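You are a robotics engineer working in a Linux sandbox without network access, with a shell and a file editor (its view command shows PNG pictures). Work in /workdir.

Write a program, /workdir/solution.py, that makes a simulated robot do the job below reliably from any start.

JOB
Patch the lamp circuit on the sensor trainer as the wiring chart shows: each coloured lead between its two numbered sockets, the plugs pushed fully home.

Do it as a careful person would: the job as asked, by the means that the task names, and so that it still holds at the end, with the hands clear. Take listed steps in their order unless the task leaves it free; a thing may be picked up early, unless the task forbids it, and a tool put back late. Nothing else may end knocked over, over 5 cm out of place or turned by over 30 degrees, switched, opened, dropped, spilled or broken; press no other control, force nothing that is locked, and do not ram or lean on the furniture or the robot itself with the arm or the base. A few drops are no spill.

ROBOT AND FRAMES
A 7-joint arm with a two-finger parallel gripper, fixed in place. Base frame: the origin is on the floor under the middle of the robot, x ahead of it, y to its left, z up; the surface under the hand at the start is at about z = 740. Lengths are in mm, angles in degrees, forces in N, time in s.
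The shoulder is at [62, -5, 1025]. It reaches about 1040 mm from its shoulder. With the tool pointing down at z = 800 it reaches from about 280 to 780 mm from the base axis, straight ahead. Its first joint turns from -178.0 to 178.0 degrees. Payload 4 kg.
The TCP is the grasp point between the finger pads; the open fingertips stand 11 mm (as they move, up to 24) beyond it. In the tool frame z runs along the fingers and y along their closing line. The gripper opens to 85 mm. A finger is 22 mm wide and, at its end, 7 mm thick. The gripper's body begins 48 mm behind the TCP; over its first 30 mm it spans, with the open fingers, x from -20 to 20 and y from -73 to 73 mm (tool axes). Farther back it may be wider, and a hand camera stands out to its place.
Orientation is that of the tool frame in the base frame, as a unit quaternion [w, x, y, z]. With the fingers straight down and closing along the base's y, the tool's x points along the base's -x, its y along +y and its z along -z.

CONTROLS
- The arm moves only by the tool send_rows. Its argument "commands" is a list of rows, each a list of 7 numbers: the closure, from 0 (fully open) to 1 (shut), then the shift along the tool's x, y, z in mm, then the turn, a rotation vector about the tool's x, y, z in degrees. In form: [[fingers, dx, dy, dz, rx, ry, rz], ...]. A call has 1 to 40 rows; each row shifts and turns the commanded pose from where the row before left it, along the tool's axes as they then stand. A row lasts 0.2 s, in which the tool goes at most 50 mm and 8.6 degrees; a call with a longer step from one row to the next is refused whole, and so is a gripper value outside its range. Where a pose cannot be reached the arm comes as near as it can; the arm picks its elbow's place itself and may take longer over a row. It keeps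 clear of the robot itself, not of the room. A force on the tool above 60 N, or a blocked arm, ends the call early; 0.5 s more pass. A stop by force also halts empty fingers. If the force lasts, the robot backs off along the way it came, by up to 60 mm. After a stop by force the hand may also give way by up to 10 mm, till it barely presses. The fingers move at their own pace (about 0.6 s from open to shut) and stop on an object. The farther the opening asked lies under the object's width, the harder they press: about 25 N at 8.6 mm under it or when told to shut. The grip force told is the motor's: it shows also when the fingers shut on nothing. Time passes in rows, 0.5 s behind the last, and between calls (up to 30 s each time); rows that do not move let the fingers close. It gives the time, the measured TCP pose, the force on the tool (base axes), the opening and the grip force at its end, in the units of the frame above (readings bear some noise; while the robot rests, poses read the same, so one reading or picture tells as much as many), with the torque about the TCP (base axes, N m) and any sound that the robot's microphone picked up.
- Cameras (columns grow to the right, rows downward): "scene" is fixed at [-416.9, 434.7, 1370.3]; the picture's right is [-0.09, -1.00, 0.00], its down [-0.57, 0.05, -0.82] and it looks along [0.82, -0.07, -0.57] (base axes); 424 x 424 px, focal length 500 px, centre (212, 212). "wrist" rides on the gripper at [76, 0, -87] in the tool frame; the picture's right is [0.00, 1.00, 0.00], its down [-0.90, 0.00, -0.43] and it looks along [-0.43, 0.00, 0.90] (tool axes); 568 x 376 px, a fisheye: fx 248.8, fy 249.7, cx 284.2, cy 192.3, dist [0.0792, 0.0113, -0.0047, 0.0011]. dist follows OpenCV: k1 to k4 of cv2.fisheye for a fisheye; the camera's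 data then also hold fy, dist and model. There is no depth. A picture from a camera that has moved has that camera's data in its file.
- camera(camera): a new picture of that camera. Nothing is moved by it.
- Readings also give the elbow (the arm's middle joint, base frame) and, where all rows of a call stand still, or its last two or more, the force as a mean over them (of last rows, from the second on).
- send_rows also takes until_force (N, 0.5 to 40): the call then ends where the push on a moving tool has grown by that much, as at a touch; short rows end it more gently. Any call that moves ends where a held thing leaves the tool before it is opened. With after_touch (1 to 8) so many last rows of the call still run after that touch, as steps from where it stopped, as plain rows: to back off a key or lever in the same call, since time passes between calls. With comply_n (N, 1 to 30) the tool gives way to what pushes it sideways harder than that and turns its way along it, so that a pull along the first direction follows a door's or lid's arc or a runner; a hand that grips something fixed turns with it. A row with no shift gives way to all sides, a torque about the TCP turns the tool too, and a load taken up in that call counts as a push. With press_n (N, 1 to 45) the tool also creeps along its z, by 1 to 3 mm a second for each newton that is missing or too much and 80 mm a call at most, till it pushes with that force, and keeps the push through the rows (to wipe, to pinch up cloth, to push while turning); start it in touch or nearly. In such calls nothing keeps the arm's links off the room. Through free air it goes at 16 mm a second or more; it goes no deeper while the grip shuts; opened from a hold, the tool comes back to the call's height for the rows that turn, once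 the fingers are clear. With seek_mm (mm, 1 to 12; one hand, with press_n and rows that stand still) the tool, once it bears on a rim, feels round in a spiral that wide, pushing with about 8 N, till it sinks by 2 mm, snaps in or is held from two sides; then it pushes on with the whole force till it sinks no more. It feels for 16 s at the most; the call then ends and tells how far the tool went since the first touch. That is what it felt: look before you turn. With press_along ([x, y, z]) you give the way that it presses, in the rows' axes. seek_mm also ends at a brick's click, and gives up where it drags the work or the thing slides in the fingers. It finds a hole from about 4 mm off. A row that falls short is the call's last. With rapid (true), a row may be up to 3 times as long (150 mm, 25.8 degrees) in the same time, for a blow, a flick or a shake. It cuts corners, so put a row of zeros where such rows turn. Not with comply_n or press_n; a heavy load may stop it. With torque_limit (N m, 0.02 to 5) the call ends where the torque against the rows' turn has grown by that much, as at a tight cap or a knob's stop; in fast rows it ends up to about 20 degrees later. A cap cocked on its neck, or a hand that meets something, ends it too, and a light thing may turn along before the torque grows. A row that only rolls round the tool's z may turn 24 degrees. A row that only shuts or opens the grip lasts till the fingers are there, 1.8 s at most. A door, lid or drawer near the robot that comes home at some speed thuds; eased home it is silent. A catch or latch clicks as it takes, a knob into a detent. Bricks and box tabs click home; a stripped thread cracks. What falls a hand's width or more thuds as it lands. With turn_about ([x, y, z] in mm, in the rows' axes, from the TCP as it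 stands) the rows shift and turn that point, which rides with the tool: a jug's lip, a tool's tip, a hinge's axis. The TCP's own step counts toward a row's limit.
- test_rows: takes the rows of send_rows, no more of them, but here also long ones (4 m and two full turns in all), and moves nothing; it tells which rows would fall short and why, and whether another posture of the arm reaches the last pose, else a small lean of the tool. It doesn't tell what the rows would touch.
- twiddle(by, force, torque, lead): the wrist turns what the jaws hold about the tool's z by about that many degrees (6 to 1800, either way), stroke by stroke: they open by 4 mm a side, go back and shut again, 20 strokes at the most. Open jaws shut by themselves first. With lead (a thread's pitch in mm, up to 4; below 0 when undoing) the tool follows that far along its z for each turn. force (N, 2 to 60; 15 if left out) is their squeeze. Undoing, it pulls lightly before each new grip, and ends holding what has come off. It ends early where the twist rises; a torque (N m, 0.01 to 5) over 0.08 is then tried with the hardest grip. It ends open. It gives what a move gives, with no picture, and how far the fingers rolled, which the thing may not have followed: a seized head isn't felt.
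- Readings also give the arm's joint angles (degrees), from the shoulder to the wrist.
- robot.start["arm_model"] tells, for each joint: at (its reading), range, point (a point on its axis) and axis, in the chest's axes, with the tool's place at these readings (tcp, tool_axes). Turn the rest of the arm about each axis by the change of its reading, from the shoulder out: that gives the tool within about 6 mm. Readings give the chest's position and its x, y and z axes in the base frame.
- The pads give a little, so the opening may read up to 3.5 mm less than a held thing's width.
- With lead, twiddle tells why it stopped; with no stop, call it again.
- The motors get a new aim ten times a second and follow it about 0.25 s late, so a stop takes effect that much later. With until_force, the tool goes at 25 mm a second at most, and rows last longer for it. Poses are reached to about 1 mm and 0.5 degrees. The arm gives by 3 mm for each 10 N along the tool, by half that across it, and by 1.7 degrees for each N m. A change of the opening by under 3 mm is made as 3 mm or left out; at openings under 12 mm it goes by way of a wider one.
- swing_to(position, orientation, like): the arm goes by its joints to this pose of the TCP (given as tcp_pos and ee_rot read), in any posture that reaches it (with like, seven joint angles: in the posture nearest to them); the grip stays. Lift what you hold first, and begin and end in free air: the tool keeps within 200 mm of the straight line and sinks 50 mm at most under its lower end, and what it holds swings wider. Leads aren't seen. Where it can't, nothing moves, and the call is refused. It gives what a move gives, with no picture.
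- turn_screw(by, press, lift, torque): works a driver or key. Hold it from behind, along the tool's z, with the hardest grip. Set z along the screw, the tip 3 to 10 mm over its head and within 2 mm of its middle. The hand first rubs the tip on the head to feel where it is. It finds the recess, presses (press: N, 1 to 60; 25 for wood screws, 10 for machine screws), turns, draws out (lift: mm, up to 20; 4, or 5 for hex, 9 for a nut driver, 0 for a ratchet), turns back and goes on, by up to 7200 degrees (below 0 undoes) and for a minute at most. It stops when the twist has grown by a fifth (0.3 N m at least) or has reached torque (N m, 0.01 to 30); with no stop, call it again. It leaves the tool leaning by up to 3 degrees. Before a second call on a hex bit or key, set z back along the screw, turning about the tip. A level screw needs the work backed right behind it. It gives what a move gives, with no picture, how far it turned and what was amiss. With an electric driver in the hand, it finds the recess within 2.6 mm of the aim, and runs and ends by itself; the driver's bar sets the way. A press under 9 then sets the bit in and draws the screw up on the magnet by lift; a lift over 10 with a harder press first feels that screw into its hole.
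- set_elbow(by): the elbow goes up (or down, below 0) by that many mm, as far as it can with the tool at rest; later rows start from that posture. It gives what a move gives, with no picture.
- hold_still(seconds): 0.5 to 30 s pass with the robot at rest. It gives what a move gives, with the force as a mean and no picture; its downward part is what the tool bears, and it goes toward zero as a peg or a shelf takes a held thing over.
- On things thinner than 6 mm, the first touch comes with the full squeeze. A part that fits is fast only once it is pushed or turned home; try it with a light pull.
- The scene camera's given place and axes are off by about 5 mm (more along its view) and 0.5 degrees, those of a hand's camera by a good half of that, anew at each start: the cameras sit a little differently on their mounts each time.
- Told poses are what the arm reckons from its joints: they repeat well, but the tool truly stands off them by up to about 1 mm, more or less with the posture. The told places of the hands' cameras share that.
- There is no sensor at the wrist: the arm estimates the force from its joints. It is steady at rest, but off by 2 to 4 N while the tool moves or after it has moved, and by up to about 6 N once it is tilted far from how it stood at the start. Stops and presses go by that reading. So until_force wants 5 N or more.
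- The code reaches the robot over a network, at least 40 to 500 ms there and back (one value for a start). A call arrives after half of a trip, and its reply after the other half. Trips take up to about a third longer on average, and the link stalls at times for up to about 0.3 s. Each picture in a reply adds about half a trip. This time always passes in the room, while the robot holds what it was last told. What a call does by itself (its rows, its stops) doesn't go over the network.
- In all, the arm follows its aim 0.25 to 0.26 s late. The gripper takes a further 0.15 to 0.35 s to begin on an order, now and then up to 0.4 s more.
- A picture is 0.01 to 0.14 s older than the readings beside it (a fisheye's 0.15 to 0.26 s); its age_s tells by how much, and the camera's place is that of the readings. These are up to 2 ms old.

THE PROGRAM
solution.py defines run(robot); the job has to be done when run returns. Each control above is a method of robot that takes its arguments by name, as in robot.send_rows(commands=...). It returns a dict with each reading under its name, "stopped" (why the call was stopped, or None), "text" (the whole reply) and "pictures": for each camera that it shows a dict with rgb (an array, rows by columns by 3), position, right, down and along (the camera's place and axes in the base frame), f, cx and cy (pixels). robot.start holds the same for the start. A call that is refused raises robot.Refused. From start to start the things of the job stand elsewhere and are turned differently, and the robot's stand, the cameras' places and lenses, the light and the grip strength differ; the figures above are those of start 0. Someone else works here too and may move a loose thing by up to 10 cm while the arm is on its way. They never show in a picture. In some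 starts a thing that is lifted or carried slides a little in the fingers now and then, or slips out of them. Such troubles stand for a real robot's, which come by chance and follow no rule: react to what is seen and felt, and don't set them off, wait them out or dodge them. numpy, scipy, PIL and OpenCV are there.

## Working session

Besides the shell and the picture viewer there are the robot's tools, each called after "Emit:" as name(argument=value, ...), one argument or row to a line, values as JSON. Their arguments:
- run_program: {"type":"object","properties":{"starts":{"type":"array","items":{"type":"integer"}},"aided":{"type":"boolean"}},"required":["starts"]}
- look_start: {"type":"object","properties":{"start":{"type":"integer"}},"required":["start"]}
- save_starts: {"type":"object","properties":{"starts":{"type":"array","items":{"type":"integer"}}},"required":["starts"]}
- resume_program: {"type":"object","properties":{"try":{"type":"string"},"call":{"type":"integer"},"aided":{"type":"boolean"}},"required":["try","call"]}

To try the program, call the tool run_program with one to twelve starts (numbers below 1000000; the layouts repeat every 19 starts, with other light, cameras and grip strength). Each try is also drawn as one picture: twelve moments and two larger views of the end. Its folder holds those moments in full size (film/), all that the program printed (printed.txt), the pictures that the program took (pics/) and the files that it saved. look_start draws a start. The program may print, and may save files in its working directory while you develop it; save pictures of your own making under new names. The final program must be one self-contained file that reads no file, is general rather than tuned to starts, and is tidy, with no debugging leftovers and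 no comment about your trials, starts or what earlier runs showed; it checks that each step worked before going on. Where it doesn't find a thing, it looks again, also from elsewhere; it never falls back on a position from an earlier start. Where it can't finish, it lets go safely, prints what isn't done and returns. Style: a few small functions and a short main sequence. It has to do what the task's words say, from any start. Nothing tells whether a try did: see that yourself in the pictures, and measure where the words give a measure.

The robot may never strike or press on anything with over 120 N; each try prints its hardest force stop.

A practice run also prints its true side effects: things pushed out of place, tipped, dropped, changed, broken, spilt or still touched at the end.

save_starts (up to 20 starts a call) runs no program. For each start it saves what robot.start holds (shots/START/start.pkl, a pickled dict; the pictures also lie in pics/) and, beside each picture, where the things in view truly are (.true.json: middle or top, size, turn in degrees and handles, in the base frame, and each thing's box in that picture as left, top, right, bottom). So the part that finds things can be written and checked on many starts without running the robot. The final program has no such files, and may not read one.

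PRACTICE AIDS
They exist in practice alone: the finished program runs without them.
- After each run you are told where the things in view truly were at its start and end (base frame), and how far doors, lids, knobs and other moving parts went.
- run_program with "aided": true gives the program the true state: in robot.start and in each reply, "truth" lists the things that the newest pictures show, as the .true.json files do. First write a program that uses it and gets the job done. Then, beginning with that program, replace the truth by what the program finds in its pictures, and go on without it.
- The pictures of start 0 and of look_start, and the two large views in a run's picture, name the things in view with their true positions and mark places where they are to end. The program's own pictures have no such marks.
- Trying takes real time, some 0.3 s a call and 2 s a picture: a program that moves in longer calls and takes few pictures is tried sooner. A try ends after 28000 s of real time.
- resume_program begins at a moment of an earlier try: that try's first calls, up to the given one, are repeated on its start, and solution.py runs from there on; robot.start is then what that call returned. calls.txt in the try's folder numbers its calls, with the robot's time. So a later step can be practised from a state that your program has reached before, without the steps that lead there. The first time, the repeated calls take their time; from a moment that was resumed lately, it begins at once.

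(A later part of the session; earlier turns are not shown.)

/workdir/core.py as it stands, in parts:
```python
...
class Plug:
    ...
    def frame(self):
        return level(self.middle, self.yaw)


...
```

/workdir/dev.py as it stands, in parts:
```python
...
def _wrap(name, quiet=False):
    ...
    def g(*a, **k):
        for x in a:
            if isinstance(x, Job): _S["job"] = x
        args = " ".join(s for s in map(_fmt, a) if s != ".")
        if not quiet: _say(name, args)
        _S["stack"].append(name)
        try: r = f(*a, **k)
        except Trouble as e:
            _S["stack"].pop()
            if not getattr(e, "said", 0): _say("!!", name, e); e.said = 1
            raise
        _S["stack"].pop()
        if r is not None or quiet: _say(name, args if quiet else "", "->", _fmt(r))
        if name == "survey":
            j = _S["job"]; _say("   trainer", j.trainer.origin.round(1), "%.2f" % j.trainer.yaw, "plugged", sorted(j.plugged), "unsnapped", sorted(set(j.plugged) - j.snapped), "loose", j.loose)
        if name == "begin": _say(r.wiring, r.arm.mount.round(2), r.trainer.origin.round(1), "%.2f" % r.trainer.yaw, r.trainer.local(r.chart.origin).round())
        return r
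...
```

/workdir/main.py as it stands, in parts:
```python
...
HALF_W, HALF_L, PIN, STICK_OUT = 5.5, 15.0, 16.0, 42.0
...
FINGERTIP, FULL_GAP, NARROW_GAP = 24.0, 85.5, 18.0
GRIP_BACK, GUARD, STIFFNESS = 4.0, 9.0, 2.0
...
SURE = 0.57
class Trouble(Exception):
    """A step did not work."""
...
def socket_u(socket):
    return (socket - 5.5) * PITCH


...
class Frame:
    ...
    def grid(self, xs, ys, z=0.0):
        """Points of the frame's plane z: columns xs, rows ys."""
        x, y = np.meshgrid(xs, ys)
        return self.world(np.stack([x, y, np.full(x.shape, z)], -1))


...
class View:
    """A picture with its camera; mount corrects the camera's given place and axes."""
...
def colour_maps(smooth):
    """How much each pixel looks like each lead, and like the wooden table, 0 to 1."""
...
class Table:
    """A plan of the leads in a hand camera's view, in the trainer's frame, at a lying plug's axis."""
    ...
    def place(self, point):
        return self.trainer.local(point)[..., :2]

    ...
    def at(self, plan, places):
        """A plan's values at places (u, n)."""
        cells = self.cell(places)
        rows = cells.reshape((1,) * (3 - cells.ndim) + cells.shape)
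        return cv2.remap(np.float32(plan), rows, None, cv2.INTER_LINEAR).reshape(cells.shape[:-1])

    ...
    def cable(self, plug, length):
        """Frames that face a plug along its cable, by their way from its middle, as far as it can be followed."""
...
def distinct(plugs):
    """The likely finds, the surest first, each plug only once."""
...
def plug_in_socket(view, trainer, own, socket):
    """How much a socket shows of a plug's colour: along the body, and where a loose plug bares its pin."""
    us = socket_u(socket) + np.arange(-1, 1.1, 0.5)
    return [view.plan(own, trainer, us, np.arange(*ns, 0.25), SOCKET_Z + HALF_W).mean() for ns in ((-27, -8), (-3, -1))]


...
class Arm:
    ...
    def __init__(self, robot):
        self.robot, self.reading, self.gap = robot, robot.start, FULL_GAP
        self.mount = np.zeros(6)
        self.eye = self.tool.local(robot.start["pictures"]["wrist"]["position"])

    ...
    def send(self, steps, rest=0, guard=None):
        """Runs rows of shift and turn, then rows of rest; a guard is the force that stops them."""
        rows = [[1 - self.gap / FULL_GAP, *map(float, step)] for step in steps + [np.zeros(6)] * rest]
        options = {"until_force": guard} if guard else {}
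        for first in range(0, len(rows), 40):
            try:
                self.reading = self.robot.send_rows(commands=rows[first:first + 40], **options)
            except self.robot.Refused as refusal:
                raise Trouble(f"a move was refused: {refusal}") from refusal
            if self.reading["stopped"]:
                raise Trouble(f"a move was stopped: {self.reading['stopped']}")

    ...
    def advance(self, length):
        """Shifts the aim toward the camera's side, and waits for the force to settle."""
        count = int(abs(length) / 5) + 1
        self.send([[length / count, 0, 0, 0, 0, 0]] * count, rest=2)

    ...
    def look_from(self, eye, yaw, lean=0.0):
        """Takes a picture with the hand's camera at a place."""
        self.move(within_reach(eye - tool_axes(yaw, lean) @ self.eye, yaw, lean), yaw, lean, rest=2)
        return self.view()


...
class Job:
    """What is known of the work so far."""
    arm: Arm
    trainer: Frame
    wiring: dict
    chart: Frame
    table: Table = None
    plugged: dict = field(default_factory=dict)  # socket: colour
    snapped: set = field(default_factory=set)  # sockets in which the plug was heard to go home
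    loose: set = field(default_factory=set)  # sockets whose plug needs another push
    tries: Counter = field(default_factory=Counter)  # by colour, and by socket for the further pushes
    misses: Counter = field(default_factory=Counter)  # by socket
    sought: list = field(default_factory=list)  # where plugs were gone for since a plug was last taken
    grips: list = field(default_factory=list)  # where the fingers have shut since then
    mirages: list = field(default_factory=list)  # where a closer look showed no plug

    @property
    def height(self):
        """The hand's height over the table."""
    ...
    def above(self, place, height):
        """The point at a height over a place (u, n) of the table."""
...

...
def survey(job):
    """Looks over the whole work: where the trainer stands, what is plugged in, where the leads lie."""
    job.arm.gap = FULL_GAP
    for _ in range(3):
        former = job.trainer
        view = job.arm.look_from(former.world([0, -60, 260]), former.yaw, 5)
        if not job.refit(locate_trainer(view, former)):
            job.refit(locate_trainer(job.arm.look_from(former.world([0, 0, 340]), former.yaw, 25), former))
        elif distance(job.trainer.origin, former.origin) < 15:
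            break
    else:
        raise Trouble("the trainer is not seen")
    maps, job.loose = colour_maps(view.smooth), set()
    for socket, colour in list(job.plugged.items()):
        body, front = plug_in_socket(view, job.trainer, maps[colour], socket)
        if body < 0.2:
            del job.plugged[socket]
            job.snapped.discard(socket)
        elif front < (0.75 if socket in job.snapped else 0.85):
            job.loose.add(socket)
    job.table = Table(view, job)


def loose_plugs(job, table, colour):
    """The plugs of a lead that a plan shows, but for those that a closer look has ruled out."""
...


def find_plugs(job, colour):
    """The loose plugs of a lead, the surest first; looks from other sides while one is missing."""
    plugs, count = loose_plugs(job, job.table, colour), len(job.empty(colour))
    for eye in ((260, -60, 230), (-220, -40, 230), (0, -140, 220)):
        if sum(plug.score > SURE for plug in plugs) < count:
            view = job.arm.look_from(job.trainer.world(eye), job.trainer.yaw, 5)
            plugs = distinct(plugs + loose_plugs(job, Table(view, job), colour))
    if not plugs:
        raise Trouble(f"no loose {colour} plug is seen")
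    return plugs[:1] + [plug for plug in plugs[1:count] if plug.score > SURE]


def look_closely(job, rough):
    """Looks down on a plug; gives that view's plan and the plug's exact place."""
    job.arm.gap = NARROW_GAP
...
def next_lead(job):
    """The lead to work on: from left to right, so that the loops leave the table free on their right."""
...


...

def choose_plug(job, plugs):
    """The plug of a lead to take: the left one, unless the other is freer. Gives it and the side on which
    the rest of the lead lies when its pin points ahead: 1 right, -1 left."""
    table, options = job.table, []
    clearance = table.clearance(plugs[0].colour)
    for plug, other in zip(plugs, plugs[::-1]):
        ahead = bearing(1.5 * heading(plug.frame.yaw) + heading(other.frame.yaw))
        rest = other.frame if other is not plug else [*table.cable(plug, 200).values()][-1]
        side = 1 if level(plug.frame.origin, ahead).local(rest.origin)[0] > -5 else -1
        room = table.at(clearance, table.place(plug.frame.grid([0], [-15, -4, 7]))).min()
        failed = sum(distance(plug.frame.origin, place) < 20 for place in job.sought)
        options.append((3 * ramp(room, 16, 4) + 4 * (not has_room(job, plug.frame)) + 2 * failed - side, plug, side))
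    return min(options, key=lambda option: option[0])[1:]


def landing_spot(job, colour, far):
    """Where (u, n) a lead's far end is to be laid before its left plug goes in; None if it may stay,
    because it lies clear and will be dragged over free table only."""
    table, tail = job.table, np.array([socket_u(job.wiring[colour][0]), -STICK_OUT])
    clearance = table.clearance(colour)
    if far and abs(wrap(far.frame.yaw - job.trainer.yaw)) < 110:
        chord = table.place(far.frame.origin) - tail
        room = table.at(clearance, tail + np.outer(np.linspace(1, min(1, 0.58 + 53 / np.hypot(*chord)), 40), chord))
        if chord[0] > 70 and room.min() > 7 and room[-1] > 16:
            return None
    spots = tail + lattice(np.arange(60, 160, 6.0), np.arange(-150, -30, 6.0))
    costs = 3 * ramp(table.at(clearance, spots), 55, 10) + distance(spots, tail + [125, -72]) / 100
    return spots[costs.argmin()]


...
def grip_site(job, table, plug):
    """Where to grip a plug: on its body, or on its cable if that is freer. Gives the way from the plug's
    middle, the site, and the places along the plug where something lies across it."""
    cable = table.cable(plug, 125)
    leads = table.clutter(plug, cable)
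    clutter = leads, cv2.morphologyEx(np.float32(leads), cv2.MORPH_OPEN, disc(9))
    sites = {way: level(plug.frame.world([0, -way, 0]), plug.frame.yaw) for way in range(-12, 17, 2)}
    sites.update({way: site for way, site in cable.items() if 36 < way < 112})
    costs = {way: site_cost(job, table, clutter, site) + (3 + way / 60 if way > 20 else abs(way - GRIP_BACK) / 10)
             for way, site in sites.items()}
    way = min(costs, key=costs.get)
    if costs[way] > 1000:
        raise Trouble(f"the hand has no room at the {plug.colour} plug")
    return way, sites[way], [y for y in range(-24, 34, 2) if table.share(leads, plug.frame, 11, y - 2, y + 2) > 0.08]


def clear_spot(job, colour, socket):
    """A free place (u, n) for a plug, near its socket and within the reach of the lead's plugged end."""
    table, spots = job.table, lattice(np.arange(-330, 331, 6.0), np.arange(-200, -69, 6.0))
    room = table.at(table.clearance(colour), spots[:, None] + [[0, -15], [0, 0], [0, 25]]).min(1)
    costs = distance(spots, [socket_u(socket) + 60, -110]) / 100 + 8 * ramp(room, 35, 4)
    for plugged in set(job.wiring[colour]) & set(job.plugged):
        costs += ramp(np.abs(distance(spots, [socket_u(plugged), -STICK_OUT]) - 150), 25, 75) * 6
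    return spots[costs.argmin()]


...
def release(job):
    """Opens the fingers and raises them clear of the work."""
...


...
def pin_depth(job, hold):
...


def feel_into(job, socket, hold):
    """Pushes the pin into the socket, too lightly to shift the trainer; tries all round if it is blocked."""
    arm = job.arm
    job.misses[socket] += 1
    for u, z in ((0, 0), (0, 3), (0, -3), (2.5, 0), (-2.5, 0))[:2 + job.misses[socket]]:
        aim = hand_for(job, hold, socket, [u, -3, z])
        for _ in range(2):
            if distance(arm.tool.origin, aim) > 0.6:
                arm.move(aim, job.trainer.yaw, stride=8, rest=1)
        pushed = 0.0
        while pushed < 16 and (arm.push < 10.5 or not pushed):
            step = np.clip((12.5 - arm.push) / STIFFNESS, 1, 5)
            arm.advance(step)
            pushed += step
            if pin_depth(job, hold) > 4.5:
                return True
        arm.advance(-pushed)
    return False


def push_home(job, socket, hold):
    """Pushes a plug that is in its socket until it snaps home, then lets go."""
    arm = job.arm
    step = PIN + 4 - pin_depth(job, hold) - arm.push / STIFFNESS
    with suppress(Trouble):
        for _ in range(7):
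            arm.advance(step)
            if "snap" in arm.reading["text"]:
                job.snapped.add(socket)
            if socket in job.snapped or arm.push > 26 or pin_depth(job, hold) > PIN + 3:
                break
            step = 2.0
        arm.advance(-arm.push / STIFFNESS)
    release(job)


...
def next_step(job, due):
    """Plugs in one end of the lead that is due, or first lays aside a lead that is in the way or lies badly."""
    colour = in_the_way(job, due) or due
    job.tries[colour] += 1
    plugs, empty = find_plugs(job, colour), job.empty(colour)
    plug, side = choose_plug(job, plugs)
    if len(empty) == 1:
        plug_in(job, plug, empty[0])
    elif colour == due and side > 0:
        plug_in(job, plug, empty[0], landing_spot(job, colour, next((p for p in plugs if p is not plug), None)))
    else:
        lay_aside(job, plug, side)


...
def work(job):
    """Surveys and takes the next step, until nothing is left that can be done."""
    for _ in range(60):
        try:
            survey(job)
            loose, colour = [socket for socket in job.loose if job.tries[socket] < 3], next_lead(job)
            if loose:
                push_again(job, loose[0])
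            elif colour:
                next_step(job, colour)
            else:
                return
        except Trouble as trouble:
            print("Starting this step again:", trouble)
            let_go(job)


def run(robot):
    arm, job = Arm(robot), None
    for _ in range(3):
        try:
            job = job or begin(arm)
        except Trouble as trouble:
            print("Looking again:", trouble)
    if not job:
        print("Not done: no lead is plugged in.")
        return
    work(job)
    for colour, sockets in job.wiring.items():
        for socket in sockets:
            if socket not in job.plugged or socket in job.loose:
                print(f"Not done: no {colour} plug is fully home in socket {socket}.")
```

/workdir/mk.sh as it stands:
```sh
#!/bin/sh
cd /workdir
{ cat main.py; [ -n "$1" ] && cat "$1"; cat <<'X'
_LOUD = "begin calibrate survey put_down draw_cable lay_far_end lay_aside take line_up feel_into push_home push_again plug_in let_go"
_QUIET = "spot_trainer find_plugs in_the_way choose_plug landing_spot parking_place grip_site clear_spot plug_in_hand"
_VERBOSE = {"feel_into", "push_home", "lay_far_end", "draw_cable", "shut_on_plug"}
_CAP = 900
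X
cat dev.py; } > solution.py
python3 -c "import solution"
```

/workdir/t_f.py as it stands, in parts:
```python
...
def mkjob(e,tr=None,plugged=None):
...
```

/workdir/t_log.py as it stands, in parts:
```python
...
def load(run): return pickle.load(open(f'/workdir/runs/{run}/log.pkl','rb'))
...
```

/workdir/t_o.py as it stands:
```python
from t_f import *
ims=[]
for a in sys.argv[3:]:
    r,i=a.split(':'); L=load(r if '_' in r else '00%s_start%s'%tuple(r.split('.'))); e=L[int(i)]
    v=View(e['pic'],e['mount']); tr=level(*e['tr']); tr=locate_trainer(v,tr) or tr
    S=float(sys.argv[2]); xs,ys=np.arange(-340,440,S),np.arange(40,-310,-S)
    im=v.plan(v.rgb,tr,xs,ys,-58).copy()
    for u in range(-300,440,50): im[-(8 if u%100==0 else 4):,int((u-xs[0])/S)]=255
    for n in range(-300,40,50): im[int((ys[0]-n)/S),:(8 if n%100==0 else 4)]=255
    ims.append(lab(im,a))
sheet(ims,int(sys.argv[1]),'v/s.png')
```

View /workdir/v/s.png

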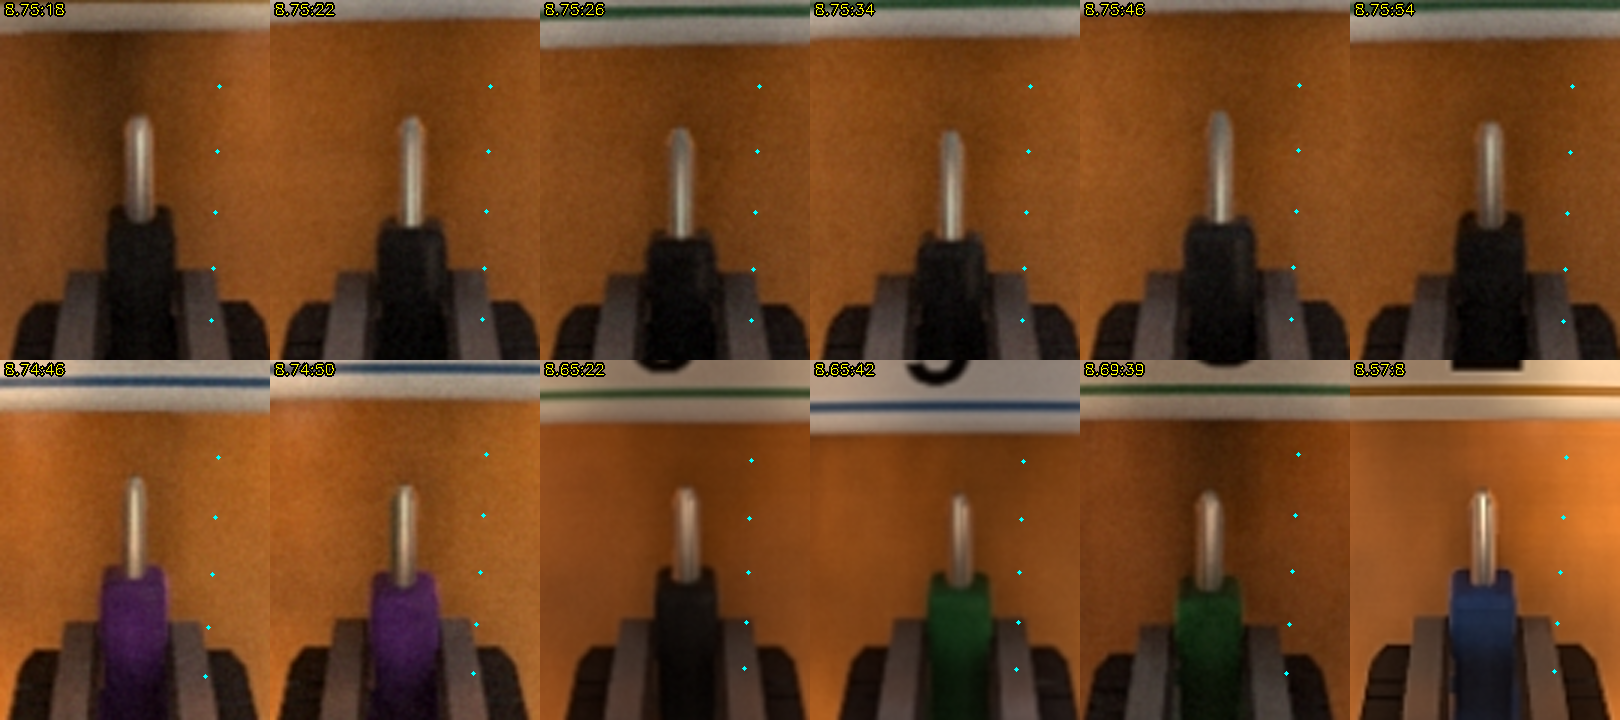

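```bash
cd /workdir && cp main.py main_v3.py && python3 - <<'E'
s=open('main.py').read()
def rep(a,b):
    global s
    assert s.count(a)==1,(s.count(a),a)
    s=s.replace(a,b)
# sounds
rep("""        self.mount = np.zeros(6)
        self.eye =""","""        self.mount, self.heard_snap = np.zeros(6), False
        self.eye =""")
rep("""                raise Trouble(f"a move was refused: {refusal}") from refusal
""","""                raise Trouble(f"a move was refused: {refusal}") from refusal
            self.heard_snap |= "snap" in self.reading["text"]
""")
rep("""    maps, job.loose = colour_maps(view.smooth), set()
    for socket, colour in list(job.plugged.items()):
        body, front = plug_in_socket(view, job.trainer, maps[colour], socket)
        if body < 0.2:
            del job.plugged[socket]
            job.snapped.discard(socket)
        elif front < (0.75 if socket in job.snapped else 0.85):
            job.loose.add(socket)
""","""    maps = colour_maps(view.smooth)
    for socket, colour in list(job.plugged.items()):
        body, front = plug_in_socket(view, job.trainer, maps[colour], socket)
        if body < 0.2:
            del job.plugged[socket]
        if body < 0.2 or front < 0.75:
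            job.home.discard(socket)
""")
rep("""    snapped: set = field(default_factory=set)  # sockets in which the plug was heard to go home
    loose: set = field(default_factory=set)  # sockets whose plug needs another push
""","""    home: set = field(default_factory=set)  # sockets whose plug was heard to snap home and is seen to stay there
""")
rep('''    """Pushes a plug that is in its socket until it snaps home, then lets go."""
    arm = job.arm
    step = PIN + 4 - pin_depth(job, hold) - arm.push / STIFFNESS
    with suppress(Trouble):
        for _ in range(7):
            arm.advance(step)
            if "snap" in arm.reading["text"]:
                job.snapped.add(socket)
            if socket in job.snapped or arm.push > 26 or pin_depth(job, hold) > PIN + 3:
                break
            step = 2.0
        arm.advance(-arm.push / STIFFNESS)
    release(job)
''','''    """Pushes a plug that is in its socket until it snaps home, then lets go."""
    arm = job.arm
    with suppress(Trouble):
        for step in (PIN + 5 - pin_depth(job, hold) - arm.push / STIFFNESS, 3.5, 3.5, 3.5):
            if not arm.heard_snap and arm.push < 26:
                arm.advance(step)
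        arm.advance(-arm.push / STIFFNESS)
    if arm.heard_snap:
        job.home.add(socket)
    release(job)
''')
rep("""    job.snapped.discard(socket)
    arm.gap = NARROW_GAP
""","""    arm.gap, arm.heard_snap = NARROW_GAP, False
""")
rep("""    job.misses[socket] += 1
""","""    job.misses[socket] += 1
    arm.heard_snap = False
""")
rep("""            loose, colour = [socket for socket in job.loose if job.tries[socket] < 3], next_lead(job)
""","""            loose = [socket for socket in job.plugged if socket not in job.home and job.tries[socket] < 3]
            colour = next_lead(job)
""")
rep("if socket not in job.plugged or socket in job.loose:","if socket not in job.home:")
# closer look at both plugs
rep('''    """The loose plugs of a lead, the surest first; looks from other sides while one is missing."""
''','''    """The loose plugs of a lead, the surest first; looks from other sides while one is missing,
    and from right above where it is unsure which way two of them point."""
''')
rep("""        raise Trouble(f"no loose {colour} plug is seen")
""","""        raise Trouble(f"no loose {colour} plug is seen")
    if count == 2 and min(plug.score for plug in plugs[:2]) < 0.7:
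        middle = np.mean([job.table.place(plug.frame.origin) for plug in plugs[:2] if plug.score > SURE or plug is plugs[0]], 0)
        view = job.arm.look_from(job.above(middle - [0, 15], 240), job.trainer.yaw)
        plugs = distinct(plugs + loose_plugs(job, Table(view, job), colour))
""")
rep('''def choose_plug(job, plugs):''','''def lie_crossed(one, other):
    """Whether the cables of two plugs cross close behind them."""
    ways = np.linalg.lstsq(np.c_[-one.axes[:, 1], other.axes[:, 1]], other.origin - one.origin, rcond=None)[0]
    return ways.min() > 1 and ways.sum() < 150


def choose_plug(job, plugs):''')
rep("""        room = table.at(clearance, table.place(plug.frame.grid([0], [-15, -4, 7]))).min()
""","""        side *= -1 if lie_crossed(plug.frame, other.frame) else 1
        room = table.at(clearance, table.place(plug.frame.grid([0], [-15, -4, 7]))).min()
""")
rep("(3 + way / 60 if way > 20 else abs(way - GRIP_BACK) / 10)","(3 + way / 60 + 8 * len(job.grips) if way > 20 else abs(way - GRIP_BACK) / 10)")
rep("[socket_u(plugged), -STICK_OUT]) - 150), 25, 75) * 6","[socket_u(plugged), -STICK_OUT]) - 200), 15, 65) * 6")
rep('''def landing_spot(job, colour, far):
    """Where (u, n) a lead's far end is to be laid before its left plug goes in; None if it may stay,
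    because it lies clear and will be dragged over free table only."""
    table, tail = job.table, np.array([socket_u(job.wiring[colour][0]), -STICK_OUT])
    clearance = table.clearance(colour)
''','''def landing_spot(job, plug, far):
    """Where (u, n) a lead's far end is to be laid before its left plug goes in; None if it may stay,
    because it touches no other lead and will be dragged over free table only."""
    table, tail = job.table, np.array([socket_u(job.wiring[plug.colour][0]), -STICK_OUT])
    clearance = table.clearance(plug.colour)
''')
rep("""        if chord[0] > 70 and room.min() > 7 and room[-1] > 16:
""","""        course = [frame.origin for end in (plug, far) for frame in (end.frame, *table.cable(end, 150).values())]
        apart = table.at(table.clearance(plug.colour, edge=False), table.place(course)).min()
        if chord[0] > 70 and room.min() > 7 and room[-1] > 16 and apart > 9:
""")
rep("landing_spot(job, colour, next(","landing_spot(job, plug, next(")
open('main.py','w').write(s)
d=open('dev.py').read()
d=d.replace('''"unsnapped", sorted(set(j.plugged) - j.snapped), "loose", j.loose)''','''"loose", set(j.plugged) - j.home)''').replace("j.snapped","j.home")
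open('dev.py','w').write(d)
E
sed -i 's/_CAP = 900/_CAP = 1150/' mk.sh; ./mk.sh
cat > t_x.py <<'E'
from t_f import *
import glob
for r in sorted(glob.glob('runs/008_*')):
    r=r[5:]; L=load(r); out=[]
    for i,e in enumerate(L):
        if e['kind']!='survey' or len(e['done'])%2 or len(e['done'])==10: continue
        v=View(e['pic'],e['mount']); job=mkjob(e); job.table=t=Table(v,job); c=next_lead(job)
        P=[p for p in t.plugs(c)[:2] if p.score>SURE]
        if len(P)<2: continue
        plug,side=choose_plug(job,P); far=[p for p in P if p is not plug][0]
        course = [frame.origin for end in (plug, far) for frame in (end.frame, *t.cable(end, 150).values())]
        ap=t.at(t.clearance(c, edge=False), t.place(course)).min()
        out.append('%d:%s %.0f%s%s'%(i,c[:3],ap,'X' if lie_crossed(P[0].frame,P[1].frame) else '','' if landing_spot(job,plug,far) is None else 'F'))
    print(r[9:],' | '.join(out))
E
python3 t_x.py
```

```text
57 3:blu 5F | 5:blu 3F | 16:bla 56 | 24:red 4F | 32:gre 103 | 40:pur 65F
58 3:blu 25 | 5:blu 23 | 13:bla 48F | 21:red 4F | 29:gre 69 | 37:pur 15F
61 3:blu 6F | 5:blu 4F | 13:bla 56 | 21:red 4F | 41:gre 55 | 49:pur 22F
62 3:blu 7F | 5:blu 6F | 13:bla 38F | 15:bla 48F | 23:red 6F | 31:gre 35 | 39:pur 77F
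63 3:blu 37 | 5:blu 38 | 7:blu 37 | 24:red 6F | 32:gre 39 | 40:pur 186 | 42:pur 72XF
65 3:blu 9 | 5:blu 10 | 7:blu 9F | 15:bla 44 | 27:red 36 | 35:gre 47 | 43:pur 171
69 3:blu 8F | 5:blu 6F | 7:blu 8F | 17:bla 28F | 28:red 6F | 36:gre 62 | 44:pur 54F
70 3:blu 7F | 5:blu 14F | 13:bla 47F | 25:red 4F | 33:gre 87
71 3:blu 6F | 5:blu 5F | 13:bla 25F | 15:bla 26F | 23:red 154 | 25:red 73F | 27:red 55 | 35:gre 91 | 43:pur 22F
73 3:blu 5F | 5:blu 5F | 13:bla 39F | 21:red 31 | 29:gre 70 | 37:pur 43F
74 3:blu 24 | 5:blu 23 | 13:bla 30F | 21:red 23 | 29:gre 49 | 37:pur 48F | 39:pur 72XF
75 3:blu 43 | 5:blu 44 | 13:bla 49F | 15:bla 17X | 55:red 28 | 63:gre 39
```

```bash
cd /workdir && python3 t_log.py 008_start58 1 2 0
```

```text
(no output)
```

View /workdir/v/s.png

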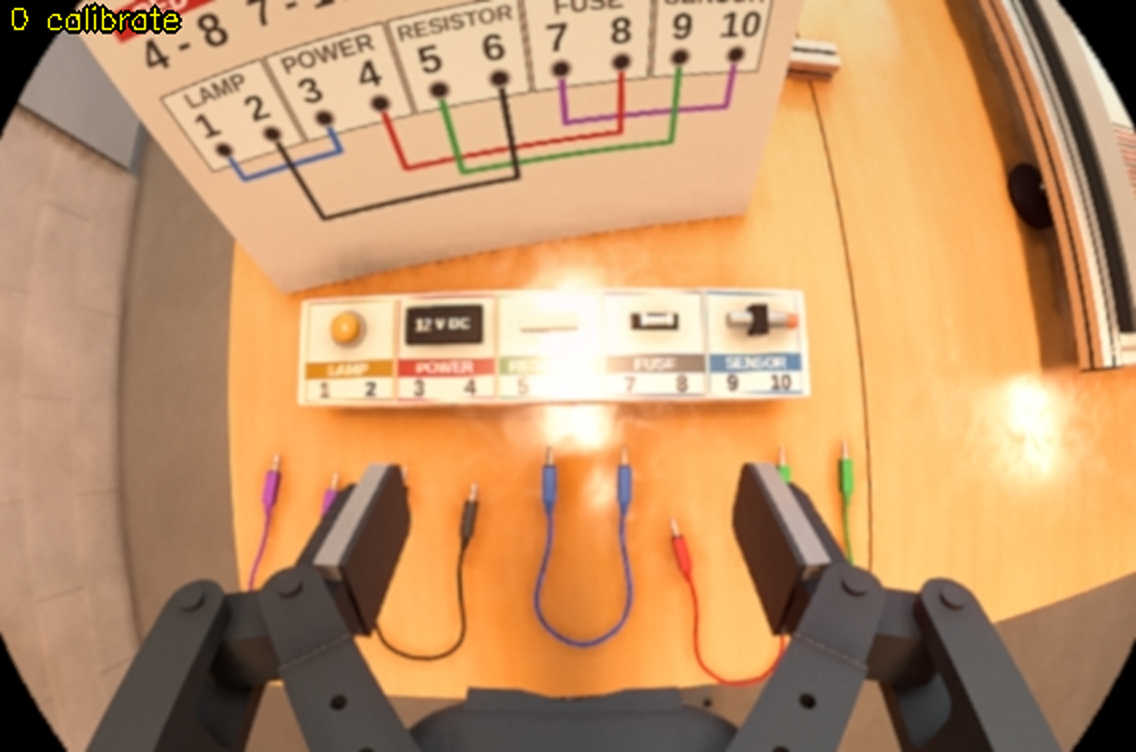

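```bash
cd /workdir && python3 t_o.py 3 1.4 8.57:5 8.57:24 8.58:21 8.61:5 8.61:21 8.62:5 8.63:24 8.69:28 8.70:25 8.71:5 8.73:5 8.62:23; python3 -c "
from PIL import Image
im=Image.open('start0/pics/000_scene.png'); print(im.size); im.resize((im.width*2,im.height*2)).save('v/sc.png')"
```

```text
(424, 424)
```

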